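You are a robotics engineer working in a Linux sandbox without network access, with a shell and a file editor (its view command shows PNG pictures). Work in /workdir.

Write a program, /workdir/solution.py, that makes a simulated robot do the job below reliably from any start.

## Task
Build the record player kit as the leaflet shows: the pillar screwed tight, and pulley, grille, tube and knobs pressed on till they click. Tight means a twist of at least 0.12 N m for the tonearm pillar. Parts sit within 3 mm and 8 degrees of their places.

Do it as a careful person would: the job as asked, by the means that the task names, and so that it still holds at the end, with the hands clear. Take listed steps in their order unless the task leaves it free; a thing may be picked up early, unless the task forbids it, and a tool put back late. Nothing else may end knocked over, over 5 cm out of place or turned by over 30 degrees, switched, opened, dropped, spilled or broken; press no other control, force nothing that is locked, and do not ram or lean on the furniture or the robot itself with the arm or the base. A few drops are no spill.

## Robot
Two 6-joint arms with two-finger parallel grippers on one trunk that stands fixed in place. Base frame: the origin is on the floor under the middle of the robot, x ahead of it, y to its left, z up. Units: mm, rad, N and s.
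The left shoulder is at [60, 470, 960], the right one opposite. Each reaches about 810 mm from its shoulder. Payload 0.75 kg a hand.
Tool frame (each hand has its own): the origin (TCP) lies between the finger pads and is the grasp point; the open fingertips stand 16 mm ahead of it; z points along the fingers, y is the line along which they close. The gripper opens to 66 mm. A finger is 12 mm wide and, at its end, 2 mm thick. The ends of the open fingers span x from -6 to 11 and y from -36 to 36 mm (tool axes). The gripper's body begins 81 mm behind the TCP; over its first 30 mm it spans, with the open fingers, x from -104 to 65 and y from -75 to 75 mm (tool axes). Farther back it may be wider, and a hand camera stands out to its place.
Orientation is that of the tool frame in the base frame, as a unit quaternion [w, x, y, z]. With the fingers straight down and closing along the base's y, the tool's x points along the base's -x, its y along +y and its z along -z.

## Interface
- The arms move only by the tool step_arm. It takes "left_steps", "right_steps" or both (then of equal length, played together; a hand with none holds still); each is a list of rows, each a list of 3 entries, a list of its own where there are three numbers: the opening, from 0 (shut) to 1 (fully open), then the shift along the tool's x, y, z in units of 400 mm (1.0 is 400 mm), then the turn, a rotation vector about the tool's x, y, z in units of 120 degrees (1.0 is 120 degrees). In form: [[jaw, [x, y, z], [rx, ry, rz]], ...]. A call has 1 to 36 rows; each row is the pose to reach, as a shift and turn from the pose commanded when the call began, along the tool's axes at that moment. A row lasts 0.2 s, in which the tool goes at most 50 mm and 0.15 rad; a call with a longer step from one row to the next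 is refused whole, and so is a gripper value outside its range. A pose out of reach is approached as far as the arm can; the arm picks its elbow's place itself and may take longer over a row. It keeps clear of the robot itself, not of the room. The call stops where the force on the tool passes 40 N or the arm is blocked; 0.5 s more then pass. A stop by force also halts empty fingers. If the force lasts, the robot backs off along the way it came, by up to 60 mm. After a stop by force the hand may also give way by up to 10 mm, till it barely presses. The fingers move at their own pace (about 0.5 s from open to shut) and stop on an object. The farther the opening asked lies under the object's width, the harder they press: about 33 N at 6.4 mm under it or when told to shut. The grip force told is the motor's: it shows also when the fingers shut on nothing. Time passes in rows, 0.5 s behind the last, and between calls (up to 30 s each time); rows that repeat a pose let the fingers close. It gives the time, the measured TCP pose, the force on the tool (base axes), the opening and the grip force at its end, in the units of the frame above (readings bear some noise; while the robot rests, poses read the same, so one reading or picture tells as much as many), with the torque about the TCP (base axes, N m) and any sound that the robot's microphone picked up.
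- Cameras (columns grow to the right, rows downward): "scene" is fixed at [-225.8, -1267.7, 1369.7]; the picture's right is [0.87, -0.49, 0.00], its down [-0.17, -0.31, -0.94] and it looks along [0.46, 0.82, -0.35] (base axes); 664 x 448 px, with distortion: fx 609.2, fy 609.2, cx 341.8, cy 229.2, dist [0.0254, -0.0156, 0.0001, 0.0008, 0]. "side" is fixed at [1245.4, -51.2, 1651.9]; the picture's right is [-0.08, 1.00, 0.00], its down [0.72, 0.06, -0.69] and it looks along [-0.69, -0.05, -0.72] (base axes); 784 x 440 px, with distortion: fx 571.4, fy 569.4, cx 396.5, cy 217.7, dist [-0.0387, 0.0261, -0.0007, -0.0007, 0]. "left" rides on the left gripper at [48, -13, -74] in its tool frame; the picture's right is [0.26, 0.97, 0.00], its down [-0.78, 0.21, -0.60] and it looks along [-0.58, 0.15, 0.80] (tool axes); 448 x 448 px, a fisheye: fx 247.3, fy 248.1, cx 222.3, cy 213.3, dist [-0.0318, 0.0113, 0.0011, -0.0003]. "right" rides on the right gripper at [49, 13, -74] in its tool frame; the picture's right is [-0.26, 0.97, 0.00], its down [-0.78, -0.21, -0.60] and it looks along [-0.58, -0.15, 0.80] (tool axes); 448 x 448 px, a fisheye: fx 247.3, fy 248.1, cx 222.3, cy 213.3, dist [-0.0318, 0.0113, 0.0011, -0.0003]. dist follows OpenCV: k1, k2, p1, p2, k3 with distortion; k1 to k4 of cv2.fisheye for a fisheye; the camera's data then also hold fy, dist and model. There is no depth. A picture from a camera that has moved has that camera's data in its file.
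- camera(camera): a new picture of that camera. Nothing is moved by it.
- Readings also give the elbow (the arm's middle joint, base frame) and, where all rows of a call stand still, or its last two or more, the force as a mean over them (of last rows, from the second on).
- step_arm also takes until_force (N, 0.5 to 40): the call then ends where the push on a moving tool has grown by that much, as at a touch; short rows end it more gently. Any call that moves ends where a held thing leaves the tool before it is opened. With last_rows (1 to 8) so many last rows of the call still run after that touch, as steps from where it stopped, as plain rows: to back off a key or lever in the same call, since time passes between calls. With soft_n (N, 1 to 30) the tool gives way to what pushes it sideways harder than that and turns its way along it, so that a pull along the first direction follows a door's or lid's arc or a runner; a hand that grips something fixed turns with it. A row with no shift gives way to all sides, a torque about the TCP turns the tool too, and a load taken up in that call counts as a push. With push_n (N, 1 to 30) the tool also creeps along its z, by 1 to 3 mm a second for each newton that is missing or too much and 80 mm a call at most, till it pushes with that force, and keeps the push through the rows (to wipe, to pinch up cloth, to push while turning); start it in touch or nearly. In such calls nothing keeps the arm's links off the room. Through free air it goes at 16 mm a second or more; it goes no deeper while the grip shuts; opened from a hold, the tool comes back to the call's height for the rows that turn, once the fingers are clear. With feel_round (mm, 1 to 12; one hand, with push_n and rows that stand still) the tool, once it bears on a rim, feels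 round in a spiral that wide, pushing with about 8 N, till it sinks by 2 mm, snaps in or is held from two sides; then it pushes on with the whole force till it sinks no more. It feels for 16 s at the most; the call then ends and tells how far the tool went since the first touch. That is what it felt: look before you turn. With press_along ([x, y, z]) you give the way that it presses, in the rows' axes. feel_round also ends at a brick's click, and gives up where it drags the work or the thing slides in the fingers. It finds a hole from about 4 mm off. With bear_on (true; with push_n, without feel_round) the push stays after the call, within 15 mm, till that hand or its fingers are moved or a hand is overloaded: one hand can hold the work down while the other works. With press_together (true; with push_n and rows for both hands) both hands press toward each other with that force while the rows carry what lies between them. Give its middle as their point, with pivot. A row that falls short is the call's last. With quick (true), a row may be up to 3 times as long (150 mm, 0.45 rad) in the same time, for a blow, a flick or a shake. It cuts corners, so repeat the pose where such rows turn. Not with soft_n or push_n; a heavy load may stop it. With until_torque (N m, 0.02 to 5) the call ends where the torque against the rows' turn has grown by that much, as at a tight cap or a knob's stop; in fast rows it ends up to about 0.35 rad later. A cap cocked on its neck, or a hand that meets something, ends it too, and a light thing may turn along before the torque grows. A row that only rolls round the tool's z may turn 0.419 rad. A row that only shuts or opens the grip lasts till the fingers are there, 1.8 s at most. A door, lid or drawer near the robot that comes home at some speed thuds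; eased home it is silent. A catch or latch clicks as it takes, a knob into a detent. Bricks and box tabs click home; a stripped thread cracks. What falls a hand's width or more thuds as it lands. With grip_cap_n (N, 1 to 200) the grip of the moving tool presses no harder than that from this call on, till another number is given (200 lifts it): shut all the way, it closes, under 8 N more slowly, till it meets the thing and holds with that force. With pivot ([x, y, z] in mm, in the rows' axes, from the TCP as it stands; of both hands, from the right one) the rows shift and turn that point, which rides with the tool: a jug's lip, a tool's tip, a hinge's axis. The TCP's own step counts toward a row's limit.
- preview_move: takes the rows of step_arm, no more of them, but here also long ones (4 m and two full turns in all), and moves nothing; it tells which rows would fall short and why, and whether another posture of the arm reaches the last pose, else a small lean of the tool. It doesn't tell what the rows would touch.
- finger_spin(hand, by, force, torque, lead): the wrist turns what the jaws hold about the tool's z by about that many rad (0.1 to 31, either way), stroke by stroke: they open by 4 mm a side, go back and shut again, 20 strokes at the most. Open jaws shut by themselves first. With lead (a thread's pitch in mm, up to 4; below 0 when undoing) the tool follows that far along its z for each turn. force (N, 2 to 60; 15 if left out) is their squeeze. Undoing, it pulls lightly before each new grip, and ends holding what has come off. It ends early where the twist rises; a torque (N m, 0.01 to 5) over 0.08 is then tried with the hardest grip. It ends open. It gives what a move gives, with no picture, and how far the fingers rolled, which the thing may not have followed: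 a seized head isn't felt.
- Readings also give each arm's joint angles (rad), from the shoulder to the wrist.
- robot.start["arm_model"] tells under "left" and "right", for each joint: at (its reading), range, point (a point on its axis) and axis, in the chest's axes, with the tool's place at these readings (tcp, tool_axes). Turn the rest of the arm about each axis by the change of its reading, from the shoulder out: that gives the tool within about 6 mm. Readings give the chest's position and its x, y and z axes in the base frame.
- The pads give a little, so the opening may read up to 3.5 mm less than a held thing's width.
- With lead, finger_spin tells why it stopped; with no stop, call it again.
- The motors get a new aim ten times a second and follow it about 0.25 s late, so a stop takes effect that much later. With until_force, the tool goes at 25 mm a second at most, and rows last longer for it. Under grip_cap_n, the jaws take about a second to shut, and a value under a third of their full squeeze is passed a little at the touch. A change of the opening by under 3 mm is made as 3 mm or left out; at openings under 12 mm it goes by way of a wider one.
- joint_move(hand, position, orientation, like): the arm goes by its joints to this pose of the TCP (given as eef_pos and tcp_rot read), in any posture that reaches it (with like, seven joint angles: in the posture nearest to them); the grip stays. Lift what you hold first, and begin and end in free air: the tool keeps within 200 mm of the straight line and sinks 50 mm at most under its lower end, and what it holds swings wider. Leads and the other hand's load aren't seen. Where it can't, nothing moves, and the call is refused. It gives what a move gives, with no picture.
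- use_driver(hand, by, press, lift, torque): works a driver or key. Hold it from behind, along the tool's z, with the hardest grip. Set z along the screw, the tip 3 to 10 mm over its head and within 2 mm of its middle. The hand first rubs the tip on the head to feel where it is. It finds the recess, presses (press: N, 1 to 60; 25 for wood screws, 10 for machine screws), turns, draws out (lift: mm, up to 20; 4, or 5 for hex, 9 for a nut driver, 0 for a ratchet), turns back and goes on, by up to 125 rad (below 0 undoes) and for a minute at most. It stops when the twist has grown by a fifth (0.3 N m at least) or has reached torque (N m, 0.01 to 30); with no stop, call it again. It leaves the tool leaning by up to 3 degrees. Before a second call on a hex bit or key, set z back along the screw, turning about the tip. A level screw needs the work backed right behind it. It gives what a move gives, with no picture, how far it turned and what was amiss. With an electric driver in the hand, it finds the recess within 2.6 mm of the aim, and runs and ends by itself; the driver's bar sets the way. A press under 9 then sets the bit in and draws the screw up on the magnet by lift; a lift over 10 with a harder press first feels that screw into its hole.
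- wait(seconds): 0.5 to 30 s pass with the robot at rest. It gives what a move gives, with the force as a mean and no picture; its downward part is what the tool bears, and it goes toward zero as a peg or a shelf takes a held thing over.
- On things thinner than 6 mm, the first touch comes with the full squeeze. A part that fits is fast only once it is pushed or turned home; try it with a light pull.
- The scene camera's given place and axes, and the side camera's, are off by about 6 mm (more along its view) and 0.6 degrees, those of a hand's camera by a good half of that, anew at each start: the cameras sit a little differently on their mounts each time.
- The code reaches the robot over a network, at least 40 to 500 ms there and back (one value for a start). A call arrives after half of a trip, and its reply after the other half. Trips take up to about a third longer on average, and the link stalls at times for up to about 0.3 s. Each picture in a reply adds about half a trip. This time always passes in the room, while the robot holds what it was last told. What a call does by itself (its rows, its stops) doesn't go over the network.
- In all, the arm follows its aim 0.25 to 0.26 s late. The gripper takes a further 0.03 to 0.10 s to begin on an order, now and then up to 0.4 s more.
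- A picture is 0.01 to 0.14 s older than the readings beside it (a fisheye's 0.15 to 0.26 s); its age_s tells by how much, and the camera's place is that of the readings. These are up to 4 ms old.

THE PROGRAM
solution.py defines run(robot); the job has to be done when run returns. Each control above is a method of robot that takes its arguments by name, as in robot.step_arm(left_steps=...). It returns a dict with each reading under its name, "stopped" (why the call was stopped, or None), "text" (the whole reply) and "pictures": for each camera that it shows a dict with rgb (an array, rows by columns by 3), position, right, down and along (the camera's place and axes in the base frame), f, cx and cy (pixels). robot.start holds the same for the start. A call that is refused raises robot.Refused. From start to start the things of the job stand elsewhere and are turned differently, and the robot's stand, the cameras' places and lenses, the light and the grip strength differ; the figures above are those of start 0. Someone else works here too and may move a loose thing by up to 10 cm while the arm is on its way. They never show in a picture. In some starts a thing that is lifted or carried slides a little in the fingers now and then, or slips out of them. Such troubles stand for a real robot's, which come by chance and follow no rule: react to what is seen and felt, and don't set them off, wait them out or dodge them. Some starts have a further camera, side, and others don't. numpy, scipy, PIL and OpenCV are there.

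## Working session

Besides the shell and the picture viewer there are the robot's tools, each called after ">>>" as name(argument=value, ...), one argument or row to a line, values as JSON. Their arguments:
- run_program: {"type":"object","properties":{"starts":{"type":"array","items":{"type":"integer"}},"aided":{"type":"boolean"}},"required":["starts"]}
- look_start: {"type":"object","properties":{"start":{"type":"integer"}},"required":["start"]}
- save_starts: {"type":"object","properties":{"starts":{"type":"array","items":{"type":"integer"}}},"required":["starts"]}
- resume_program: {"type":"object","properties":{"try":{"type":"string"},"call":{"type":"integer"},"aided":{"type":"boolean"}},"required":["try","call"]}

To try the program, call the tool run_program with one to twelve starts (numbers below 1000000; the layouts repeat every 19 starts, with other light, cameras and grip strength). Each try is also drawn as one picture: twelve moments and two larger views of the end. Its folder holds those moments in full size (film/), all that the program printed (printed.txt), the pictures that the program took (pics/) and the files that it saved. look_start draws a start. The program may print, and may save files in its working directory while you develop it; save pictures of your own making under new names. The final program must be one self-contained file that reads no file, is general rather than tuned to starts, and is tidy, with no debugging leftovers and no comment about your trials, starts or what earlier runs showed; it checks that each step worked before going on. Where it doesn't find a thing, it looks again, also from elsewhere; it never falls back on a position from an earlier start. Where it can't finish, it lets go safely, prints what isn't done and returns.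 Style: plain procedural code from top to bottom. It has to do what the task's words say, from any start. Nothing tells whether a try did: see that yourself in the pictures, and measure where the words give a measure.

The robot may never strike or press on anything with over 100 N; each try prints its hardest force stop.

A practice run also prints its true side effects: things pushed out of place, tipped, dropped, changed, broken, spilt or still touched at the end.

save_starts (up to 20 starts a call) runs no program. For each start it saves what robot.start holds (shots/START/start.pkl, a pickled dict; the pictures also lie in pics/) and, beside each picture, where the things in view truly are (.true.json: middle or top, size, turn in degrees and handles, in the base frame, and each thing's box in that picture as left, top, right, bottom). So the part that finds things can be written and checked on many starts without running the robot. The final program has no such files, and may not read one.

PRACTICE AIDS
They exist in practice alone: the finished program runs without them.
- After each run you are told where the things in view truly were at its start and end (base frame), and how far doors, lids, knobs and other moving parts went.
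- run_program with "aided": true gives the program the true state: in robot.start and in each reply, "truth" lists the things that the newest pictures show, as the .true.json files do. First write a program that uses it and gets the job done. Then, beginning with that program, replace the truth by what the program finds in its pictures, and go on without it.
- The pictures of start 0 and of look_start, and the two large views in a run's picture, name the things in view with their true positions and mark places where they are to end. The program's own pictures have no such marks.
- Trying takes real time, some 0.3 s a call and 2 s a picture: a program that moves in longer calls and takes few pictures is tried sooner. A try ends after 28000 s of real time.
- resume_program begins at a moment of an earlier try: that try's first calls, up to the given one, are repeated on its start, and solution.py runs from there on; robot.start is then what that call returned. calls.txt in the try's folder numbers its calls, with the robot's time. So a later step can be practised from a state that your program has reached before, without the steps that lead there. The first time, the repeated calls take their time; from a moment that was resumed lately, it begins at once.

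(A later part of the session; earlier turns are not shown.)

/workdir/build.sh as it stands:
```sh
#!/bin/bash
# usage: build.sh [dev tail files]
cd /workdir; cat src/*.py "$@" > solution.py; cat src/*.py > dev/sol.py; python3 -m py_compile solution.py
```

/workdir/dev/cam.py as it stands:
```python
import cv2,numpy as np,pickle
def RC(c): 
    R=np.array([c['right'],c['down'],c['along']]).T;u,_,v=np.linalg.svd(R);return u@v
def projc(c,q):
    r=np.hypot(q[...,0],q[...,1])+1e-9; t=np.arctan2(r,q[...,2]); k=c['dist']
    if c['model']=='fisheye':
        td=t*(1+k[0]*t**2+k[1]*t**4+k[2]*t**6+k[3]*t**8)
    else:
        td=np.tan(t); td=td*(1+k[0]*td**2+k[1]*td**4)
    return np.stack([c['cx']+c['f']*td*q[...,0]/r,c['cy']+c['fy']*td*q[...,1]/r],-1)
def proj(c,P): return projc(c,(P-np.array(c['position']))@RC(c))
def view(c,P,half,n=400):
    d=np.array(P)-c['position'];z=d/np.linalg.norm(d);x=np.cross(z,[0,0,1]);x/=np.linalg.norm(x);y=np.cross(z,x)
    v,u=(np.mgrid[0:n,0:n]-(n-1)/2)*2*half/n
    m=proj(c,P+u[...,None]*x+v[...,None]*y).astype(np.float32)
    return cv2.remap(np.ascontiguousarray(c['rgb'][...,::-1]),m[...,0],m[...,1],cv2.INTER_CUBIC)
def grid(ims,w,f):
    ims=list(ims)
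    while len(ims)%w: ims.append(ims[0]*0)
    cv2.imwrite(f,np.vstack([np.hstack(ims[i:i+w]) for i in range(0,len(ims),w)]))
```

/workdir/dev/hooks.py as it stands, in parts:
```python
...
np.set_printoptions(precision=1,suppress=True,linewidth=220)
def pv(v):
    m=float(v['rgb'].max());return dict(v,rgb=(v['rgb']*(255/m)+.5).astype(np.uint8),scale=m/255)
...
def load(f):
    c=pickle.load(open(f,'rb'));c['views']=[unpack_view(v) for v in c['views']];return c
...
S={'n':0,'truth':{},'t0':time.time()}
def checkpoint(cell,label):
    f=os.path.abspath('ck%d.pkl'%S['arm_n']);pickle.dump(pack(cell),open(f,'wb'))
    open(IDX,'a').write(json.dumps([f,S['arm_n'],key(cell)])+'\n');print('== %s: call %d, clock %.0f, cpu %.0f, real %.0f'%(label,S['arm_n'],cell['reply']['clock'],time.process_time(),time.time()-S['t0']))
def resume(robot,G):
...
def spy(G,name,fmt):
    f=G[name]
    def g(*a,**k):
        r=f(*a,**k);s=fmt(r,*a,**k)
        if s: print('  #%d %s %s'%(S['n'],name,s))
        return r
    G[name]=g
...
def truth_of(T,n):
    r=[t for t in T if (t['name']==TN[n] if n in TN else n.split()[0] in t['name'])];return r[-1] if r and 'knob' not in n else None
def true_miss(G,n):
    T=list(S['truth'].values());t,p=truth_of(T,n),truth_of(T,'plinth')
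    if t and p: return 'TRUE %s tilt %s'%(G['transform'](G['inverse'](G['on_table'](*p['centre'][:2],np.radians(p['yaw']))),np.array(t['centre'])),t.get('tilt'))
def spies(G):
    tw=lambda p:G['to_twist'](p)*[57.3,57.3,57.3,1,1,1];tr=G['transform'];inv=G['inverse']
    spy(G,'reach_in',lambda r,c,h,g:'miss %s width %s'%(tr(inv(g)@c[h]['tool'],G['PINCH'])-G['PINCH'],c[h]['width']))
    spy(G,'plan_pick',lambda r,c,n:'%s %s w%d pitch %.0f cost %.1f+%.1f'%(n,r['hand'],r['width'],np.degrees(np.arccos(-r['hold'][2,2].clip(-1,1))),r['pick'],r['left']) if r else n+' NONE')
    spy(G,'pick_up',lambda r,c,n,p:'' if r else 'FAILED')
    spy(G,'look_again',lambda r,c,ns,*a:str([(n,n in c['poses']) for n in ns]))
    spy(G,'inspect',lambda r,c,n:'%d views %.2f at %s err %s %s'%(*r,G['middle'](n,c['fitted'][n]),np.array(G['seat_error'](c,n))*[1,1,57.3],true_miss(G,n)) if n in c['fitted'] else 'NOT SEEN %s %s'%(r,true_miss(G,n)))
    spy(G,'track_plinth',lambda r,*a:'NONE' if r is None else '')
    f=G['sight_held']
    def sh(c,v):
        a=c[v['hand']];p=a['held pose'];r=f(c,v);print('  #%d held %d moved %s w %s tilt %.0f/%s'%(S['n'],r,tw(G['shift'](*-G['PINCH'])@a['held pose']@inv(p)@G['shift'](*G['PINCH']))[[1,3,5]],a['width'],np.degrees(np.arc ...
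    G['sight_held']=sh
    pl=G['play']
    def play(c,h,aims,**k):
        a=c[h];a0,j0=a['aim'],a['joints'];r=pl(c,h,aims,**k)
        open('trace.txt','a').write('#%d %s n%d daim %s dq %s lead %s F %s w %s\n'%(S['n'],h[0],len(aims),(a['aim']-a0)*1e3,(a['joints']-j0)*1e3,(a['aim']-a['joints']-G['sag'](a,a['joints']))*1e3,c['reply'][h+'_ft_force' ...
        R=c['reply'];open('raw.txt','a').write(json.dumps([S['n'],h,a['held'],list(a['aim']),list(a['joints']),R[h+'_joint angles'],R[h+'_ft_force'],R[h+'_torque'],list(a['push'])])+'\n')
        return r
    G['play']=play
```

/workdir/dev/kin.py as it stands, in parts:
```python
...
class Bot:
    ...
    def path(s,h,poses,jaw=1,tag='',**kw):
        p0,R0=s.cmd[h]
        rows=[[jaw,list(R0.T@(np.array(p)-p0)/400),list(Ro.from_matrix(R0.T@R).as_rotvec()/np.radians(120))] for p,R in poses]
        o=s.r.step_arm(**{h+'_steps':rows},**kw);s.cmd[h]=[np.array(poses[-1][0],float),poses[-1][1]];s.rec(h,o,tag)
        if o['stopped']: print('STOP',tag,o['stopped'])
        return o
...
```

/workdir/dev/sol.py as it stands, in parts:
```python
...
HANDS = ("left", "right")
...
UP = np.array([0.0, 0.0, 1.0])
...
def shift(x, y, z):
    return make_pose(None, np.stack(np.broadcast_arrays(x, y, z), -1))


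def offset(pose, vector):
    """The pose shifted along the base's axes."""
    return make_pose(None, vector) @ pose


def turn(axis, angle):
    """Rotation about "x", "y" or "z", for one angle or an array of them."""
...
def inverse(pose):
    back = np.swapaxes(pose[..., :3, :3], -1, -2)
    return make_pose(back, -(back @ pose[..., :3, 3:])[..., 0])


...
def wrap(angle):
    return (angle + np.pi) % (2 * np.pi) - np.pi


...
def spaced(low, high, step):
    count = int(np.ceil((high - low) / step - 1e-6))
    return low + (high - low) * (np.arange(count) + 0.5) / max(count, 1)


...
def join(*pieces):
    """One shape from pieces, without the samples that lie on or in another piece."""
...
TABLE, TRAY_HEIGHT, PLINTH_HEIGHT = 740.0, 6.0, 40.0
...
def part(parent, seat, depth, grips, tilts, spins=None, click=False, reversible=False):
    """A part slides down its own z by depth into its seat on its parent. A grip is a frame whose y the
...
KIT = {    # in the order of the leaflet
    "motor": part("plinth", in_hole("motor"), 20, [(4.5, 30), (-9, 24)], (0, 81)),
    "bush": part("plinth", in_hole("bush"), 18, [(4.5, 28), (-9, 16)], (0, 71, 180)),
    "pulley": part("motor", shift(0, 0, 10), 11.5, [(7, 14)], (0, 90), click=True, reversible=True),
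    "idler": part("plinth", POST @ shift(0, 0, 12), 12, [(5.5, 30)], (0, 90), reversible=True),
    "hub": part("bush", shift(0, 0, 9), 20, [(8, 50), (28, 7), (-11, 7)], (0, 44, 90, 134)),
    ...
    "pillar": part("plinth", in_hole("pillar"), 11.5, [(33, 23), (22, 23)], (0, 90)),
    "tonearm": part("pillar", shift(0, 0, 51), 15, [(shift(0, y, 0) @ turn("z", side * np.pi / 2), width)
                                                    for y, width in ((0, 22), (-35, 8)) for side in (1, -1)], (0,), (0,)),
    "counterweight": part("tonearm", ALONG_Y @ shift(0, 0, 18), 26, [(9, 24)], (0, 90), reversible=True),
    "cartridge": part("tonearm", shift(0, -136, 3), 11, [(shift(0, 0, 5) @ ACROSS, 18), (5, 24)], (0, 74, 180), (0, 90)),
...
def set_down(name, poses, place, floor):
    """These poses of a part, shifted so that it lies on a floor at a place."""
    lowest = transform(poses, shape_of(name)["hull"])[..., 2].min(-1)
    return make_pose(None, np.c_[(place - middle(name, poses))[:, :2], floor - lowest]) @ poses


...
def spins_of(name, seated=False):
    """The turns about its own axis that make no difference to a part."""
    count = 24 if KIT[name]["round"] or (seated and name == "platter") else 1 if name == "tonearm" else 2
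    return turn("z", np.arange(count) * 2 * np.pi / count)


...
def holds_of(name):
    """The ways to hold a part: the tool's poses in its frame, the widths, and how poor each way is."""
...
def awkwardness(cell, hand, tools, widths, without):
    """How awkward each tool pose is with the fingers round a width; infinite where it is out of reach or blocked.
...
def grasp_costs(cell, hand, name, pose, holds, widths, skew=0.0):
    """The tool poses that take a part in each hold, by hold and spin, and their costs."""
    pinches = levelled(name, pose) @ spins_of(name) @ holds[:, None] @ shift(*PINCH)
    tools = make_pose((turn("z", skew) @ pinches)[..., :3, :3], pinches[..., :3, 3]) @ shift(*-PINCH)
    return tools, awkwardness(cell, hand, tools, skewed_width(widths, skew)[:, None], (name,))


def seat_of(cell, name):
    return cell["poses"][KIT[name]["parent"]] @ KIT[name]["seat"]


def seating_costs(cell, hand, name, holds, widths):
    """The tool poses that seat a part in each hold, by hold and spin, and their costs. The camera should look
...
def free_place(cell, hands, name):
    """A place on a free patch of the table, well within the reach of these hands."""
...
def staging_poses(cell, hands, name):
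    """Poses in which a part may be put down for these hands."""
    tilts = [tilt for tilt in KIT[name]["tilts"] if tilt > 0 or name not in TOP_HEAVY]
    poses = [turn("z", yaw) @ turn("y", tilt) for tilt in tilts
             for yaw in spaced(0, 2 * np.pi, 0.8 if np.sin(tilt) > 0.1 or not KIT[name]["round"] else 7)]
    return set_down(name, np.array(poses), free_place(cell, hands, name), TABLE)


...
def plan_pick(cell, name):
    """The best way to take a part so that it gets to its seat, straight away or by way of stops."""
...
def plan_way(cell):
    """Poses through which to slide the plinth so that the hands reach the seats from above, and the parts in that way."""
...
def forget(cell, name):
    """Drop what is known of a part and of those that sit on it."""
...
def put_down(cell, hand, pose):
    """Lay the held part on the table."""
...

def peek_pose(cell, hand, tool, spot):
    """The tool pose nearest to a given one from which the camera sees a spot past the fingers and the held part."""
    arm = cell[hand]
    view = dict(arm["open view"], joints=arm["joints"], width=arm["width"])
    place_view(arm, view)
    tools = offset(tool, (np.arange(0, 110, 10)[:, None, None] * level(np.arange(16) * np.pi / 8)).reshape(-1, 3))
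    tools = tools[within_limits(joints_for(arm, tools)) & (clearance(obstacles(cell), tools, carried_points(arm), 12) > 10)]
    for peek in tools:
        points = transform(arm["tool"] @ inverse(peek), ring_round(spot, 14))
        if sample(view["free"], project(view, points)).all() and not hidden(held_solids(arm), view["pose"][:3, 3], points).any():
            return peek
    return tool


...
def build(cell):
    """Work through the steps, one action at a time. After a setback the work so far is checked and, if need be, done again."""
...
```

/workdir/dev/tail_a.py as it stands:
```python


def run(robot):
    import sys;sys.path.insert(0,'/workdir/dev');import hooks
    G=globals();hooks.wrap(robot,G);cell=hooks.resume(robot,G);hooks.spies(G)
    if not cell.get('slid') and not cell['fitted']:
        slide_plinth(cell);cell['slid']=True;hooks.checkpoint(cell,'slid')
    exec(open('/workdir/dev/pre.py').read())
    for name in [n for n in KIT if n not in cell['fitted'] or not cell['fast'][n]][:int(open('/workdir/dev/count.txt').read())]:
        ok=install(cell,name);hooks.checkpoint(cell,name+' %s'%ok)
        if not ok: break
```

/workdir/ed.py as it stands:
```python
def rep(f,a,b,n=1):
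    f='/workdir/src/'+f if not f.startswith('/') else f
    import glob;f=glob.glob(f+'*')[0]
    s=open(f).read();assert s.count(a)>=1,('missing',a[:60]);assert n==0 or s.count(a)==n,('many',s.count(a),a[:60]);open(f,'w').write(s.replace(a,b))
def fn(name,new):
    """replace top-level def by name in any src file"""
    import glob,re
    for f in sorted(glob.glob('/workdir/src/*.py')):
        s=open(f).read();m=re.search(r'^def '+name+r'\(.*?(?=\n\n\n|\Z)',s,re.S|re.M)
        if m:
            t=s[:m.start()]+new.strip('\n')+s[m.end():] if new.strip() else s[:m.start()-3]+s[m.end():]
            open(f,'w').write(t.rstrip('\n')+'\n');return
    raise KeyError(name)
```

```bash
cd /workdir && cat > /tmp/e.py <<'EOF'
import sys;sys.path.insert(0,'/workdir')
from ed import *
rep('70','''def peek_pose(''','''def put_aside(cell, hand):
    """Lay the held part on a free patch of the table, at rest if its hold allows that. It has to be looked for then."""
    arm = cell[hand]
    name, arm["grip"] = arm["held"], arm["width"]
    resting = (staging_poses(cell, (hand,), name)[:, None] @ spins_of(name)).reshape(-1, 4, 4)
    as_held = set_down(name, turn("z", spaced(-np.pi, np.pi, 0.3)) @ arm["tool"] @ arm["held pose"], free_place(cell, (hand,), name), TABLE)
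    poses = np.vstack([as_held, resting])
    costs = awkwardness(cell, hand, offset(poses @ inverse(arm["held pose"]), 3 * UP), np.array([arm["grip"]]), ())
    costs[:len(as_held)] += 3
    put_down(cell, hand, poses[costs.argmin()])
    forget(cell, name)


def peek_pose(''')
EOF
python3 /tmp/e.py && ./build.sh && cd dev && cat > /tmp/d.py <<'EOF'
import sys;sys.path.insert(0,'/workdir/dev')
from dv import *
def prep(s,upto):
    cell=pickle.load(open(f'/workdir/dev/cell{s}.pkl','rb'));cell['views']=[];cell['fitted']={};cell['poses']=P=pickle.load(open(f'/workdir/dev/found{s}.pkl','rb'))
    P['plinth']=plan_way(cell)[0][-1]
    for n in KIT:
        if n==upto: break
        P[n]=seat_of(cell,n)
    return cell
if __name__=='__main__':
  for s,n in((9,'tonearm'),(8,'tube'),(7,'cartridge'),(13,'cartridge')):
    cell=prep(s,n);P=cell['poses'];holds,widths,poor=holds_of(n);print(s,n,P[n].round(2),[t for t in cell['truth'] if n in t['name']][-1])
    pit=np.degrees(np.arctan2(holds[:,0,2]+holds[:,1,2],-holds[:,2,2])).round()
    for h in HANDS:
        g=grasp_costs(cell,h,n,P[n],holds,widths)[1].min(1);l=seating_costs(cell,h,n,holds,widths)[1].min(1)
        print(h,'grasp',sorted({(int(w),int(p)) for w,p in zip(widths[g<99],pit[g<99])}),g.min());print('  seat',sorted({(int(w),int(p)) for w,p in zip(widths[l<3],pit[l<3])})[::3],l.min())
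EOF
cp /tmp/d.py prep.py; python3 prep.py
```

```text
9 tonearm [[  -0.01    1.      0.    600.59]
 [  -1.     -0.01    0.01 -146.9 ]
 [   0.01   -0.      1.    762.83]
 [   0.      0.      0.      1.  ]] {'name': 'tonearm pillar', 'centre': [720.0, -186.0, 752.0], 'size': [23.0, 23.0, 70.0], 'yaw': -38.0, 'tilt': 90, 'foot_top_z': [735.0, 768.0]}
left grasp [] inf
  seat [(8, -53), (8, -30), (8, -15), (8, 7), (8, 23), (8, 45), (22, -30), (22, -15), (22, 7), (22, 23), (22, 45)] 0.00559405425367863
right grasp [(8, 0), (8, 7), (8, 15), (8, 22), (8, 23), (8, 30), (8, 38), (8, 45), (8, 52), (8, 60), (22, 15), (22, 22), (22, 23), (22, 30), (22, 38), (22, 45)] 0.01787729853505659
  seat [] inf
8 tube [[  0.06  -0.74  -0.67 688.76]
 [ -0.23  -0.66   0.71 -72.91]
 [ -0.97   0.11  -0.21 757.45]
 [  0.     0.     0.     1.  ]] {'name': 'amplifier tube', 'centre': [672.0, -56.0, 754.0], 'size': [22.0, 22.0, 65.0], 'yaw': 74.0, 'tilt': 103, 'foot_top_z': [733.0, 774.0]}
left grasp [] inf
  seat [(20, -38), (20, -15), (20, 7), (20, 30), (20, 53), (22, -15), (22, 7), (22, 30)] 1.352254475228843e-08
right grasp [] inf
  seat [(20, -60), (20, -38), (20, -15), (20, 7), (20, 30), (20, 53), (22, -45), (22, -22), (22, 0), (22, 23), (22, 45)] 0.0006979119152216732
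7 cartridge [[   0.27   -0.26    0.93  705.27]
 [   0.07    0.96    0.25 -155.56]
 [  -0.96   -0.      0.27  748.73]
 [   0.      0.      0.      1.  ]] {'name': 'pickup cartridge', 'centre': [705.0, -152.0, 748.0], 'size': [18.0, 24.0, 24.0], 'yaw': 15.0, 'tilt': 74, 'foot_top_z': [736.0, 760.0]}
left grasp [] inf
  seat [(18, -60), (18, -38), (18, -15), (18, 7), (18, 30), (18, 53), (24, -38), (24, -15), (24, 7), (24, 30)] 0.00015505850314419145
right grasp [(24, -120), (24, 120)] 1.2078978383731735
  seat [(18, -38), (18, -15), (18, 45)] 0.6007232120070878
13 cartridge [[   0.23    0.48    0.85  745.22]
 [  -0.12    0.88   -0.46 -314.98]
 [  -0.97    0.      0.26  747.02]
 [   0.      0.      0.      1.  ]] {'name': 'pickup cartridge', 'centre': [740.0, -318.0, 748.0], 'size': [18.0, 24.0, 24.0], 'yaw': -29.0, 'tilt': 74, 'foot_top_z': [736.0, 760.0]}
left grasp [] inf
  seat [(18, 0), (24, -52), (24, -22), (24, 7), (24, 30)] 0.4077814013819733
right grasp [] inf
  seat [(18, -38), (18, -15), (18, 7), (18, 30), (24, -52), (24, -30), (24, -7), (24, 15), (24, 38)] 0.12928981158358002
```

```bash
cd /workdir && cat > /tmp/e.py <<'EOF'
import sys;sys.path.insert(0,'/workdir')
from ed import *
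rep('25','''    "tonearm": part("pillar", shift(0, 0, 51), 15, [(shift(0, y, 0) @ turn("z", side * np.pi / 2), width)
                                                    for y, width in ((0, 22), (-35, 8)) for side in (1, -1)], (0,), (0,)),
''','''    "tonearm": part("pillar", shift(0, 0, 51), 15, [(turn("z", angle), 22) for angle in np.radians([90, -90, 60, -60, 120, -120])]
                    + [(shift(0, -35, 0) @ turn("z", angle), 8) for angle in np.radians([90, -90])], (0,), (0,)),
''')
EOF
python3 /tmp/e.py && ./build.sh && cd dev && cat > /tmp/d.py <<'EOF'
import sys;sys.path.insert(0,'/workdir/dev')
from prep import *
n='tonearm';cell=prep(9,n);P=cell['poses'];holds,widths,poor=holds_of(n)
print(plan_pick(cell,n)['cost'],len(holds))
for hands in (HANDS[:1],HANDS[1:],HANDS):
    ps=staging_poses(cell,hands,n);print(ps[0,:3,3],free_place(cell,hands,n))
    for h in HANDS: print(h,np.array([grasp_costs(cell,h,n,p,holds,widths)[1].min() for p in ps]))
EOF
python3 /tmp/d.py
```

```text
3.3831872890393866 972
[547.72 216.97 748.  ] [568. 168. 754.]
left [0.   0.   0.   0.02 0.03 0.02 0.07 0.02]
right [inf inf inf inf inf inf inf inf]
[ 259.72 -151.03  748.  ] [ 280. -200.  754.]
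left [inf inf inf inf inf inf inf inf]
right [0.   0.02 0.02 0.02 0.01 0.   0.   0.  ]
[499.72  40.97 748.  ] [520.  -8. 754.]
left [0.07 0.18  inf 0.72 0.45 0.43 0.77 0.34]
right [0.46 0.55 0.02 0.02 0.16 0.47 0.28 0.27]
```

```bash
cd /workdir && cat > /tmp/e.py <<'EOF'
import sys;sys.path.insert(0,'/workdir')
from ed import *
H='/workdir/dev/hooks.py'
rep(H,'''def pv(v):''','''def print(*a):
    open('log.txt','a').write(' '.join(map(str,a))+'\\n')
def pv(v):''')
s=open(H).read();i=s.index('def spies(G):');j=s.index("    pl=G['play']")
s=s[:i]+'''def true_off(G,c,n):
    T=list(S['truth'].values());t,p=truth_of(T,n),truth_of(T,'plinth')
    if n not in c['poses']: return 'NOT FOUND true %s'%(t and (t['centre'],t.get('tilt')))
    m=G['middle'](n,c['poses'][n]);tilt=np.degrees(np.arccos(c['poses'][n][2,2].clip(-1,1)))
    return 'at %s t%.0f'%(m.round(),tilt)+(' true off %s t%s'%((t['centre']-m).round(),t.get('tilt')) if t else '')
def spies(G):
    G['print']=print
    tw=lambda p:G['to_twist'](p)*[57.3,57.3,57.3,1,1,1];tr=G['transform'];inv=G['inverse']
    ag=G['agreement'];A=[]
    def ag2(*a,**k):
        r=ag(*a,**k);A.append(r);del A[:-12];return r
    G['agreement']=ag2
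    spy(G,'reach_in',lambda r,c,h,g:'seen %.2f miss %s width %s'%(A[-1] if A else 0,tr(inv(g)@c[h]['tool'],G['PINCH'])-G['PINCH'],c[h]['width']))
    spy(G,'plan_pick',lambda r,c,n:'%s %s w%d/%d pitch %.0f lean %.0f cost %.1f %s'%(n,r['hand'],r['width'],r['span'],np.degrees(np.arccos(-r['hold'][2,2].clip(-1,1))),np.degrees(np.arccos(-r['tool'][2,2].clip(-1,1))),r['cost'],true_off(G,c,n)))
    spy(G,'plan_put',lambda r,c,h,s:'%s lean %.0f'%('seat' if r[1] else 'stop %s'%r[0][:2,3].round(),np.degrees(np.arccos(-(r[0]@inv(c[h]['held pose']))[2,2].clip(-1,1)))))
    spy(G,'plan_slide',lambda r,c,s:'%s %s -> %s (goal %s)'%(r[0],r[2][0,:2,3],r[2][-1,:2,3],s[-1,:2,3]))
    spy(G,'locate_plinth',lambda r,c,h:'%s yaw %.1f'%(c['poses']['plinth'][:2,3],np.degrees(G['heading'](c['poses']['plinth'][:3,0]))))
    spy(G,'find',lambda r,c,n,v:'%s %.2f'%(n,r[0]) if r[0]<.3 else '')
    spy(G,'examine',lambda r,c,n,*a:'%s %.2f'%(n,r[0])+(' ends %.2f %.2f'%tuple(A[-2:]) if n in('hub','pillar') else ''))
    spy(G,'spot',lambda r,c,n,v:n+' '+true_off(G,c,n))
    spy(G,'put_aside',lambda r,*a:'ok')
    spy(G,'inspect',lambda r,c,n:'%s %.2f at %s err %s %s'%(n,max(A[-len(np.arange(0,G['KIT'][n]['depth']+3,4)):]),G['middle'](n,c['fitted'][n]),np.array(G['seat_error'](c,n))*[1,1,57.3],true_miss(G,n)) if n in c['fitted'] else '%s NOT SEEN %s'%(n,true_miss(G,n)))
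    spy(G,'track_plinth',lambda r,*a:'NONE' if r is None else '')
    f=G['sight_held']
    def sh(c,v):
        a=c[v['hand']];p=a['held pose'];f(c,v);print('  #%d held %.2f moved %s w %s tilt %.0f/%s'%(S['n'],ag([v],G['shape_of'](a['held']),v['tool']@a['held pose']),tw(G['shift'](*-G['PINCH'])@a['held pose']@inv(p)@G['shift'](*G['PINCH']))[[1,3,5]],a['width'],np.degrees(np.arccos(min(1,(a['tool']@a['held pose'])[2,2]))),(truth_of(S['truth'].values(),a['held']) or {}).get('tilt')))
    G['sight_held']=sh
    eh=G['empty_hands']
    def eh2(c):
        eh(c)
        if S.get('ck')!=S['arm_n'] and not c['views']: S['ck']=S['arm_n'];checkpoint(c,next((s for s in G['STEPS'] if s not in c['done']),'end'))
        if os.path.exists('STOP') or os.path.exists('/workdir/dev/STOP'): G['PATIENCE']=0;raise G['Setback']('dev stop')
    G['empty_hands']=eh2
'''+s[j:]
open(H,'w').write(s)
open('/workdir/dev/tail_a.py','w').write('''

def run(robot, real=run):
    import sys,traceback;sys.path.insert(0,'/workdir/dev');import hooks
    G=globals();hooks.wrap(robot,G);cell=hooks.resume(robot,G);hooks.spies(G);G['PATIENCE']=14
    try:
        if cell is None: return real(robot)
        exec(open('/workdir/dev/pre.py').read())
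        build(cell)
    except Exception:
        print('CRASH',traceback.format_exc())
''')
EOF
python3 /tmp/e.py && : > dev/pre.py && ./build.sh dev/tail_a.py && python3 -m pyflakes solution.py 2>/dev/null; python3 - <<'EOF'
import ast,builtins,symtable
src=open('/workdir/dev/sol.py').read();t=symtable.symtable(src,'s','exec');G={s.get_name() for s in t.get_symbols() if s.is_assigned() or s.is_imported() or s.is_namespace()}
used=set()
def walk(t):
    for s in t.get_symbols():
        if s.is_global() and s.is_referenced():
            used.add(s.get_name())
            if s.get_name() not in G and not hasattr(builtins,s.get_name()): print('undefined',s.get_name(),'in',t.get_name())
    for c in t.get_children(): walk(c)
walk(t);print('unused',G-used)
EOF
free -m
```

```text
unused {'wrap', 'run'}
               total        used        free      shared  buff/cache   available
Mem:            3984         353        3115          13         743        3631
Swap:              0           0           0
```

>>> run_program(
  starts=[1901,1902,1904,1908,1909,1912,1916,1918],
  aided=true,
)

```text
start 1901: the program ran to its end; ended at 219 s after 143 calls; force stops 0; side effects: none; picture: runs/032_start1901/film.png
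truly, at the start (base frame, mm): player plinth middle [551.0, -15.0, 772.0], turned -90.0 degrees; brass bearing bush middle [410.0, 390.0, 759.0], turned -152.0 degrees; small motor middle [556.0, 434.0, 755.0], turned -178.0 degrees; rubber idler wheel middle [515.0, -433.0, 751.0], turned -90.0 degrees; drive hub middle [398.0, 285.0, 765.0], turned 103.0 degrees; turntable platter middle [600.0, 280.0, 765.0], turned 0.0 degrees; singles adapter middle [503.0, -321.0, 753.0], turned 2.0 degrees; forked arm rest middle [590.0, -310.0, 782.0], turned -90.0 degrees; tonearm middle [547.0, -245.0, 764.0], turned -90.0 degrees; counterweight middle [628.0, -355.0, 758.0], turned -59.0 degrees; pickup cartridge middle [632.0, -304.0, 758.0], turned -6.0 degrees; small speaker middle [718.0, -395.0, 751.0], turned 104.0 degrees; motor pulley middle [716.0, -342.0, 747.0], turned 20.0 degrees; tonearm pillar middle [537.0, -372.0, 757.0], turned -173.0 degrees; speaker grille middle [590.0, -433.0, 753.0], turned -90.0 degrees; amplifier tube middle [720.0, -254.0, 750.0], turned 2.0 degrees
truly, at the end (base frame, mm): player plinth middle [551.0, -15.0, 772.0], turned -90.0 degrees; brass bearing bush middle [410.0, 390.0, 759.0], turned -152.0 degrees; small motor middle [556.0, 434.0, 755.0], turned -178.0 degrees; rubber idler wheel middle [515.0, -433.0, 751.0], turned -90.0 degrees; drive hub middle [398.0, 285.0, 765.0], turned 103.0 degrees; turntable platter middle [600.0, 280.0, 765.0], turned 0.0 degrees; singles adapter middle [503.0, -321.0, 753.0], turned 2.0 degrees; forked arm rest middle [590.0, -310.0, 782.0], turned -90.0 degrees; tonearm middle [547.0, -245.0, 764.0], turned -90.0 degrees; counterweight middle [628.0, -355.0, 758.0], turned -59.0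 degrees; pickup cartridge middle [632.0, -304.0, 758.0], turned -6.0 degrees; small speaker middle [718.0, -395.0, 751.0], turned 104.0 degrees; motor pulley middle [716.0, -342.0, 747.0], turned 20.0 degrees; tonearm pillar middle [537.0, -372.0, 757.0], turned -173.0 degrees; speaker grille middle [590.0, -433.0, 753.0], turned -90.0 degrees; amplifier tube middle [720.0, -254.0, 750.0], turned 2.0 degrees

start 1902: the program ran to its end; ended at 268 s after 151 calls; force stops 0; side effects: none; picture: runs/032_start1902/film.png
truly, at the start (base frame, mm): player plinth middle [546.0, 12.0, 772.0], turned 3.0 degrees; brass bearing bush middle [477.0, 347.0, 759.0], turned -25.0 degrees; small motor middle [476.0, 216.0, 766.0], turned 113.0 degrees; rubber idler wheel middle [515.0, -433.0, 751.0], turned -90.0 degrees; drive hub middle [489.0, 291.0, 770.0], turned -36.0 degrees; turntable platter middle [611.0, 276.0, 765.0], turned 1.0 degrees; singles adapter middle [440.0, -433.0, 751.0], turned -90.0 degrees; forked arm rest middle [590.0, -310.0, 782.0], turned -90.0 degrees; tonearm middle [547.0, -245.0, 764.0], turned -90.0 degrees; counterweight middle [678.0, -169.0, 752.0], turned 128.0 degrees; pickup cartridge middle [540.0, -376.0, 758.0], turned -85.0 degrees; small speaker middle [724.0, -432.0, 751.0], turned -73.0 degrees; motor pulley middle [680.0, -227.0, 753.0], turned 7.0 degrees; tonearm pillar middle [556.0, -158.0, 751.0], turned -72.0 degrees; speaker grille middle [590.0, -433.0, 753.0], turned -90.0 degrees; amplifier tube middle [628.0, -367.0, 757.0], turned -37.0 degrees
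truly, at the end (base frame, mm): player plinth middle [546.0, 12.0, 772.0], turned 3.0 degrees; brass bearing bush middle [477.0, 347.0, 759.0], turned -25.0 degrees; small motor middle [476.0, 216.0, 766.0], turned 113.0 degrees; rubber idler wheel middle [515.0, -433.0, 751.0], turned -90.0 degrees; drive hub middle [489.0, 291.0, 770.0], turned -36.0 degrees; turntable platter middle [611.0, 276.0, 765.0], turned 1.0 degrees; singles adapter middle [440.0, -433.0, 751.0], turned -90.0 degrees; forked arm rest middle [590.0, -310.0, 782.0], turned -90.0 degrees; tonearm middle [547.0, -245.0, 764.0], turned -90.0 degrees; counterweight middle [678.0, -169.0, 752.0], turned 128.0 degrees; pickup cartridge middle [540.0, -376.0, 758.0], turned -85.0 degrees; small speaker middle [724.0, -432.0, 751.0], turned -73.0 degrees; motor pulley middle [680.0, -227.0, 753.0], turned 7.0 degrees; tonearm pillar middle [556.0, -158.0, 751.0], turned -72.0 degrees; speaker grille middle [590.0, -433.0, 753.0], turned -90.0 degrees; amplifier tube middle [628.0, -367.0, 757.0], turned -37.0 degrees

start 1904: the program ran to its end; ended at 1314 s after 919 calls; force stops 2, the hardest at 40 N; side effects: none; picture: runs/032_start1904/film.png
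truly, at the start (base frame, mm): player plinth middle [482.0, 3.0, 772.0], turned -170.0 degrees; brass bearing bush middle [442.0, 507.0, 753.0], turned -71.0 degrees; small motor middle [479.0, 177.0, 755.0], turned -7.0 degrees; rubber idler wheel middle [515.0, -383.0, 751.0], turned -90.0 degrees; drive hub middle [370.0, 351.0, 765.0], turned -109.0 degrees; turntable platter middle [600.0, 330.0, 765.0], turned 0.0 degrees; singles adapter middle [444.0, -404.0, 751.0], turned -160.0 degrees; forked arm rest middle [590.0, -260.0, 782.0], turned -90.0 degrees; tonearm middle [547.0, -195.0, 764.0], turned -90.0 degrees; counterweight middle [550.0, -256.0, 758.0], turned -177.0 degrees; pickup cartridge middle [535.0, -319.0, 758.0], turned 159.0 degrees; small speaker middle [665.0, -383.0, 758.0], turned -90.0 degrees; motor pulley middle [564.0, -156.0, 747.0], turned 104.0 degrees; tonearm pillar middle [583.0, -353.0, 770.0], turned 9.0 degrees; speaker grille middle [590.0, -383.0, 753.0], turned -90.0 degrees; amplifier tube middle [760.0, -392.0, 751.0], turned -41.0 degrees
truly, at the end (base frame, mm): player plinth middle [328.0, -104.0, 772.0], turned 178.0 degrees; brass bearing bush middle [383.0, -107.0, 777.0], turned -99.0 degrees; small motor middle [435.0, -73.0, 781.0], turned -60.0 degrees; rubber idler wheel middle [421.0, -91.0, 798.0], turned -105.0 degrees; drive hub middle [383.0, -107.0, 800.0], turned 40.0 degrees; turntable platter middle [311.0, 118.0, 745.0], turned 111.0 degrees; singles adapter middle [455.0, -445.0, 751.0], turned -154.0 degrees; forked arm rest middle [583.0, -286.0, 782.0], turned -83.0 degrees; tonearm middle [533.0, -226.0, 764.0], turned -83.0 degrees; counterweight middle [544.0, -286.0, 758.0], turned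 -170.0 degrees; pickup cartridge middle [539.0, -335.0, 757.0], turned 167.0 degrees; small speaker middle [672.0, -399.0, 758.0], turned -83.0 degrees; motor pulley middle [435.0, -73.0, 797.0], turned -119.0 degrees; tonearm pillar middle [587.0, -380.0, 770.0], turned 16.0 degrees; speaker grille middle [598.0, -409.0, 753.0], turned -83.0 degrees; amplifier tube middle [760.0, -392.0, 751.0], turned -41.0 degrees

start 1908: the program ran to its end; ended at 1966 s after 1351 calls; force stops 0; side effects: none; picture: runs/032_start1908/film.png
truly, at the start (base frame, mm): player plinth middle [550.0, 120.0, 772.0], turned -90.0 degrees; brass bearing bush middle [524.0, 535.0, 759.0], turned -157.0 degrees; small motor middle [364.0, 504.0, 755.0], turned -111.0 degrees; rubber idler wheel middle [507.0, -263.0, 751.0], turned -118.0 degrees; drive hub middle [461.0, 446.0, 770.0], turned 126.0 degrees; turntable platter middle [601.0, 413.0, 765.0], turned 0.0 degrees; singles adapter middle [440.0, -283.0, 751.0], turned -90.0 degrees; forked arm rest middle [590.0, -160.0, 782.0], turned -90.0 degrees; tonearm middle [522.0, -77.0, 755.0], turned -106.0 degrees; counterweight middle [546.0, -134.0, 758.0], turned 53.0 degrees; pickup cartridge middle [590.0, -220.0, 760.0], turned -90.0 degrees; small speaker middle [722.0, -234.0, 751.0], turned 73.0 degrees; motor pulley middle [533.0, -205.0, 753.0], turned 32.0 degrees; tonearm pillar middle [687.0, -119.0, 757.0], turned 36.0 degrees; speaker grille middle [590.0, -283.0, 753.0], turned -90.0 degrees; amplifier tube middle [672.0, -56.0, 754.0], turned 74.0 degrees
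truly, at the end (base frame, mm): player plinth middle [291.0, 88.0, 772.0], turned -90.0 degrees; brass bearing bush middle [292.0, 144.0, 777.0], turned 148.0 degrees; small motor middle [257.0, 194.0, 781.0], turned -80.0 degrees; rubber idler wheel middle [275.0, 181.0, 798.0], turned 7.0 degrees; drive hub middle [292.0, 144.0, 800.0], turned 172.0 degrees; turntable platter middle [291.0, 144.0, 812.0], turned 45.0 degrees; singles adapter middle [292.0, 144.0, 822.0], turned 168.0 degrees; forked arm rest middle [263.0, 33.0, 802.0], turned -90.0 degrees; tonearm middle [300.0, 33.0, 832.0], turned -90.0 degrees; counterweight middle [381.0, 34.0, 832.0], turned 90.0 degrees; pickup cartridge middle [217.0, 32.0, 833.0], turned -90.0 degrees; small speaker middle [722.0, -234.0, 751.0], turned 73.0 degrees; motor pulley middle [257.0, 194.0, 797.0], turned 115.0 degrees; tonearm pillar middle [353.0, 33.0, 804.0], turned -30.0 degrees; speaker grille middle [590.0, -283.0, 753.0], turned -90.0 degrees; amplifier tube middle [672.0, -56.0, 754.0], turned 75.0 degrees

start 1909: the program ran to its end; ended at 1134 s after 824 calls; force stops 0; side effects: none; picture: runs/032_start1909/film.png
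truly, at the start (base frame, mm): player plinth middle [531.0, 69.0, 772.0], turned 79.0 degrees; brass bearing bush middle [459.0, 477.0, 759.0], turned 145.0 degrees; small motor middle [407.0, 334.0, 766.0], turned -122.0 degrees; rubber idler wheel middle [515.0, -333.0, 751.0], turned -90.0 degrees; drive hub middle [435.0, 401.0, 777.0], turned -87.0 degrees; turntable platter middle [595.0, 409.0, 765.0], turned 3.0 degrees; singles adapter middle [423.0, -332.0, 751.0], turned -1.0 degrees; forked arm rest middle [590.0, -210.0, 782.0], turned -90.0 degrees; tonearm middle [547.0, -145.0, 764.0], turned -90.0 degrees; counterweight middle [693.0, -136.0, 758.0], turned -15.0 degrees; pickup cartridge middle [590.0, -270.0, 760.0], turned -90.0 degrees; small speaker middle [693.0, -325.0, 758.0], turned 1.0 degrees; motor pulley middle [554.0, -258.0, 753.0], turned -18.0 degrees; tonearm pillar middle [721.0, -186.0, 752.0], turned -38.0 degrees; speaker grille middle [577.0, -324.0, 753.0], turned 8.0 degrees; amplifier tube middle [756.0, -258.0, 751.0], turned -171.0 degrees
truly, at the end (base frame, mm): player plinth middle [340.0, 46.0, 772.0], turned 70.0 degrees; brass bearing bush middle [321.0, -6.0, 777.0], turned 81.0 degrees; small motor middle [338.0, -65.0, 781.0], turned -114.0 degrees; rubber idler wheel middle [325.0, -47.0, 798.0], turned -42.0 degrees; drive hub middle [320.0, -6.0, 801.0], turned -148.0 degrees; turntable platter middle [320.0, -6.0, 813.0], turned -155.0 degrees; singles adapter middle [423.0, -332.0, 751.0], turned -1.0 degrees; forked arm rest middle [590.0, -210.0, 782.0], turned -90.0 degrees; tonearm middle [547.0, -145.0, 764.0], turned -90.0 degrees; counterweight middle [691.0, -135.0, 758.0], turned -15.0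 degrees; pickup cartridge middle [590.0, -270.0, 760.0], turned -90.0 degrees; small speaker middle [693.0, -325.0, 758.0], turned 1.0 degrees; motor pulley middle [338.0, -65.0, 797.0], turned 108.0 degrees; tonearm pillar middle [721.0, -186.0, 752.0], turned -38.0 degrees; speaker grille middle [577.0, -324.0, 753.0], turned 8.0 degrees; amplifier tube middle [756.0, -258.0, 751.0], turned -171.0 degrees

start 1912: the program ran to its end; ended at 201 s after 129 calls; force stops 0; side effects: none; picture: runs/032_start1912/film.png
truly, at the start (base frame, mm): player plinth middle [550.0, 20.0, 772.0], turned -90.0 degrees; brass bearing bush middle [464.0, 415.0, 759.0], turned 160.0 degrees; small motor middle [449.0, 243.0, 767.0], turned -84.0 degrees; rubber idler wheel middle [515.0, -383.0, 751.0], turned -90.0 degrees; drive hub middle [436.0, 359.0, 770.0], turned 154.0 degrees; turntable platter middle [600.0, 344.0, 765.0], turned 6.0 degrees; singles adapter middle [454.0, -393.0, 751.0], turned 19.0 degrees; forked arm rest middle [590.0, -260.0, 782.0], turned -90.0 degrees; tonearm middle [547.0, -195.0, 764.0], turned -90.0 degrees; counterweight middle [671.0, -173.0, 758.0], turned -147.0 degrees; pickup cartridge middle [625.0, -240.0, 758.0], turned 169.0 degrees; small speaker middle [665.0, -383.0, 758.0], turned -90.0 degrees; motor pulley middle [515.0, -320.0, 753.0], turned -90.0 degrees; tonearm pillar middle [595.0, -149.0, 751.0], turned 80.0 degrees; speaker grille middle [590.0, -383.0, 753.0], turned -90.0 degrees; amplifier tube middle [563.0, -307.0, 757.0], turned 56.0 degrees
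truly, at the end (base frame, mm): player plinth middle [550.0, 20.0, 772.0], turned -90.0 degrees; brass bearing bush middle [464.0, 415.0, 759.0], turned 160.0 degrees; small motor middle [449.0, 243.0, 767.0], turned -84.0 degrees; rubber idler wheel middle [515.0, -383.0, 751.0], turned -90.0 degrees; drive hub middle [436.0, 359.0, 770.0], turned 154.0 degrees; turntable platter middle [600.0, 344.0, 765.0], turned 6.0 degrees; singles adapter middle [454.0, -393.0, 751.0], turned 19.0 degrees; forked arm rest middle [590.0, -260.0, 782.0], turned -90.0 degrees; tonearm middle [547.0, -195.0, 764.0], turned -90.0 degrees; counterweight middle [671.0, -173.0, 758.0], turned -147.0 degrees; pickup cartridge middle [625.0, -240.0, 758.0], turned 169.0 degrees; small speaker middle [665.0, -383.0, 758.0], turned -90.0 degrees; motor pulley middle [515.0, -320.0, 753.0], turned -90.0 degrees; tonearm pillar middle [595.0, -149.0, 751.0], turned 80.0 degrees; speaker grille middle [590.0, -383.0, 753.0], turned -90.0 degrees; amplifier tube middle [563.0, -307.0, 757.0], turned 56.0 degrees

start 1916: the program ran to its end; ended at 948 s after 704 calls; force stops 0; side effects: none; picture: runs/032_start1916/film.png
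truly, at the start (base frame, mm): player plinth middle [550.0, 20.0, 772.0], turned -90.0 degrees; brass bearing bush middle [409.0, 432.0, 759.0], turned -11.0 degrees; small motor middle [410.0, 179.0, 755.0], turned 13.0 degrees; rubber idler wheel middle [521.0, -357.0, 751.0], turned 85.0 degrees; drive hub middle [473.0, 302.0, 770.0], turned 91.0 degrees; turntable platter middle [595.0, 323.0, 765.0], turned -3.0 degrees; singles adapter middle [465.0, -373.0, 751.0], turned -29.0 degrees; forked arm rest middle [590.0, -260.0, 782.0], turned -90.0 degrees; tonearm middle [547.0, -195.0, 764.0], turned -90.0 degrees; counterweight middle [695.0, -148.0, 752.0], turned -158.0 degrees; pickup cartridge middle [552.0, -249.0, 758.0], turned -11.0 degrees; small speaker middle [665.0, -383.0, 758.0], turned -90.0 degrees; motor pulley middle [626.0, -149.0, 747.0], turned 178.0 degrees; tonearm pillar middle [677.0, -237.0, 757.0], turned -74.0 degrees; speaker grille middle [590.0, -383.0, 753.0], turned -90.0 degrees; amplifier tube middle [678.0, -284.0, 757.0], turned 180.0 degrees
truly, at the end (base frame, mm): player plinth middle [288.0, -5.0, 772.0], turned -91.0 degrees; brass bearing bush middle [289.0, 50.0, 777.0], turned -71.0 degrees; small motor middle [254.0, 100.0, 781.0], turned -90.0 degrees; rubber idler wheel middle [521.0, -357.0, 751.0], turned 85.0 degrees; drive hub middle [473.0, 302.0, 770.0], turned 91.0 degrees; turntable platter middle [595.0, 323.0, 765.0], turned -3.0 degrees; singles adapter middle [465.0, -373.0, 751.0], turned -29.0 degrees; forked arm rest middle [590.0, -260.0, 782.0], turned -90.0 degrees; tonearm middle [547.0, -195.0, 764.0], turned -90.0 degrees; counterweight middle [695.0, -148.0, 752.0], turned -158.0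 degrees; pickup cartridge middle [552.0, -249.0, 758.0], turned -11.0 degrees; small speaker middle [665.0, -383.0, 758.0], turned -90.0 degrees; motor pulley middle [254.0, 100.0, 797.0], turned 17.0 degrees; tonearm pillar middle [677.0, -237.0, 757.0], turned -74.0 degrees; speaker grille middle [590.0, -383.0, 753.0], turned -90.0 degrees; amplifier tube middle [678.0, -284.0, 757.0], turned 180.0 degrees

start 1918: the program ran to its end; ended at 102 s after 87 calls; force stops 0; side effects: none; picture: runs/032_start1918/film.png
truly, at the start (base frame, mm): player plinth middle [506.0, -33.0, 772.0], turned 176.0 degrees; brass bearing bush middle [693.0, 166.0, 759.0], turned 160.0 degrees; small motor middle [488.0, 169.0, 766.0], turned 123.0 degrees; rubber idler wheel middle [510.0, -407.0, 751.0], turned -174.0 degrees; drive hub middle [449.0, 287.0, 777.0], turned -91.0 degrees; turntable platter middle [609.0, 284.0, 765.0], turned -1.0 degrees; singles adapter middle [440.0, -433.0, 751.0], turned -90.0 degrees; forked arm rest middle [590.0, -310.0, 782.0], turned -90.0 degrees; tonearm middle [547.0, -245.0, 764.0], turned -90.0 degrees; counterweight middle [679.0, -241.0, 758.0], turned 114.0 degrees; pickup cartridge middle [677.0, -286.0, 758.0], turned -11.0 degrees; small speaker middle [665.0, -433.0, 758.0], turned -90.0 degrees; motor pulley middle [555.0, -333.0, 753.0], turned 177.0 degrees; tonearm pillar middle [549.0, -292.0, 757.0], turned 2.0 degrees; speaker grille middle [590.0, -433.0, 753.0], turned -90.0 degrees; amplifier tube middle [691.0, -330.0, 757.0], turned -113.0 degrees
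truly, at the end (base frame, mm): player plinth middle [506.0, -33.0, 772.0], turned 176.0 degrees; brass bearing bush middle [693.0, 166.0, 759.0], turned 160.0 degrees; small motor middle [488.0, 169.0, 766.0], turned 123.0 degrees; rubber idler wheel middle [510.0, -407.0, 751.0], turned -174.0 degrees; drive hub middle [449.0, 287.0, 777.0], turned -91.0 degrees; turntable platter middle [609.0, 284.0, 765.0], turned -1.0 degrees; singles adapter middle [440.0, -433.0, 751.0], turned -90.0 degrees; forked arm rest middle [590.0, -310.0, 782.0], turned -90.0 degrees; tonearm middle [547.0, -245.0, 764.0], turned -90.0 degrees; counterweight middle [679.0, -241.0, 758.0], turned 114.0 degrees; pickup cartridge middle [677.0, -286.0, 758.0], turned -11.0 degrees; small speaker middle [665.0, -433.0, 758.0], turned -90.0 degrees; motor pulley middle [555.0, -333.0, 753.0], turned 177.0 degrees; tonearm pillar middle [549.0, -292.0, 757.0], turned 2.0 degrees; speaker grille middle [590.0, -433.0, 753.0], turned -90.0 degrees; amplifier tube middle [691.0, -330.0, 757.0], turned -113.0 degrees
```

```bash
cd /workdir/runs; sort -k3 -n /tmp/mem.txt | head -2; for d in 032_*; do echo "--- $d"; grep -v "^==" $d/log.txt | tail -7 | cut -c1-200; done
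```

```text
bash: line 380: setsid: command not found
--- 032_start1901
    spy(G,'spot',lambda r,c,n,v:n+' '+true_off(G,c,n))
                                      ~~~~~~~~^^^^^^^
  File "/workdir/dev/hooks.py", line 67, in true_off
    if n not in c['poses']: return 'NOT FOUND true %s'%(t and (t['centre'],t.get('tilt')))
                                   ~~~~~~~~~~~~~~~~~~~^^~~~~~~~~~~~~~~~~~~~~~~~~~~~~~~~~~~
TypeError: not all arguments converted during string formatting

--- 032_start1902
    spy(G,'spot',lambda r,c,n,v:n+' '+true_off(G,c,n))
                                      ~~~~~~~~^^^^^^^
  File "/workdir/dev/hooks.py", line 67, in true_off
    if n not in c['poses']: return 'NOT FOUND true %s'%(t and (t['centre'],t.get('tilt')))
                                   ~~~~~~~~~~~~~~~~~~~^^~~~~~~~~~~~~~~~~~~~~~~~~~~~~~~~~~~
TypeError: not all arguments converted during string formatting

--- 032_start1904
Setback: the platter can't be taken as it lies
  #844 track_plinth NONE
  #847 locate_plinth [ 331.3 -103.6] yaw 178.4
  #918 spot platter at [312. 119. 745.] t0 true off [-1. -1.  0.] t0
  #918 plan_pick platter left w43/50 pitch 38 lean 38 cost inf at [312. 119. 745.] t0 true off [-1. -1.  0.] t0
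Setback: the platter can't be taken as it lies
Not done: platter, adapter, rest, pillar, tonearm, counterweight, cartridge, tube, speaker, grille, knob 1, knob 2
--- 032_start1908
  #1269 locate_plinth [294.5  89.8] yaw -90.3
  #1341 find tube 0.23
  #1350 examine tube 0.32
  #1350 spot tube at [675. -55. 753.] t101 true off [-3. -1.  1.] t103
  #1350 plan_pick tube left w22/28 pitch 180 lean 79 cost inf at [675. -55. 753.] t101 true off [-3. -1.  1.] t103
Setback: the tube can't be taken as it lies
Not done: tube, speaker, grille, knob 1, knob 2
--- 032_start1909
  #800 held 0.64 moved [ 0. -0.  0.] w 44.3 tilt 0/0
entry [ 0.2 -0.4  1. ] [0.4, -1.2, 2.2]
  #805 the left went: [-2.9, 1.5, -22.6] | row 2 (left hand): SANK
felt [ -2.3   0.8 -21.7] [-0.4, 1.2, -3.1]
left [-0.4 -0.4  1.5] [-0.7, 3.9, 8.7]
  #823 inspect platter 0.44 at [-55.3   1.3  31.5] err [1.4 1.5 2.2] TRUE [-55.7   1.   33. ] tilt 2
Not done: adapter, rest, pillar, tonearm, counterweight, cartridge, tube, speaker, grille, knob 1, knob 2
--- 032_start1912
    spy(G,'spot',lambda r,c,n,v:n+' '+true_off(G,c,n))
                                      ~~~~~~~~^^^^^^^
  File "/workdir/dev/hooks.py", line 67, in true_off
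    if n not in c['poses']: return 'NOT FOUND true %s'%(t and (t['centre'],t.get('tilt')))
                                   ~~~~~~~~~~~~~~~~~~~^^~~~~~~~~~~~~~~~~~~~~~~~~~~~~~~~~~~
TypeError: not all arguments converted during string formatting

--- 032_start1916
  #681 reach_in seen 0.18 miss [0.3 1.  0.1] width 12.8
  #682 plan_put seat lean 0
  #685 held 0.11 moved [ 0.1  0.1 -0.4] w 12.8 tilt 0/179
  #689 held 0.11 moved [ 0.2  0.1 -0.2] w 12.8 tilt 0/178
entry [-0.1 -0.6 -5.5] [-0.3, 0.3, 0.4]
left [-0.1 -1.2 -0.2] [-0.1, 0.3, 7.8]
Not done: pulley, idler, hub, platter, adapter, rest, pillar, tonearm, counterweight, cartridge, tube, speaker, grille, knob 1, knob 2
--- 032_start1918
Setback: the plinth doesn't show
Setback: the plinth doesn't show
Setback: the plinth doesn't show
Setback: the plinth doesn't show
Setback: the plinth doesn't show
Setback: the plinth doesn't show
Not done: motor, bush, pulley, idler, hub, platter, adapter, rest, pillar, tonearm, counterweight, cartridge, tube, speaker, grille, knob 1, knob 2
```

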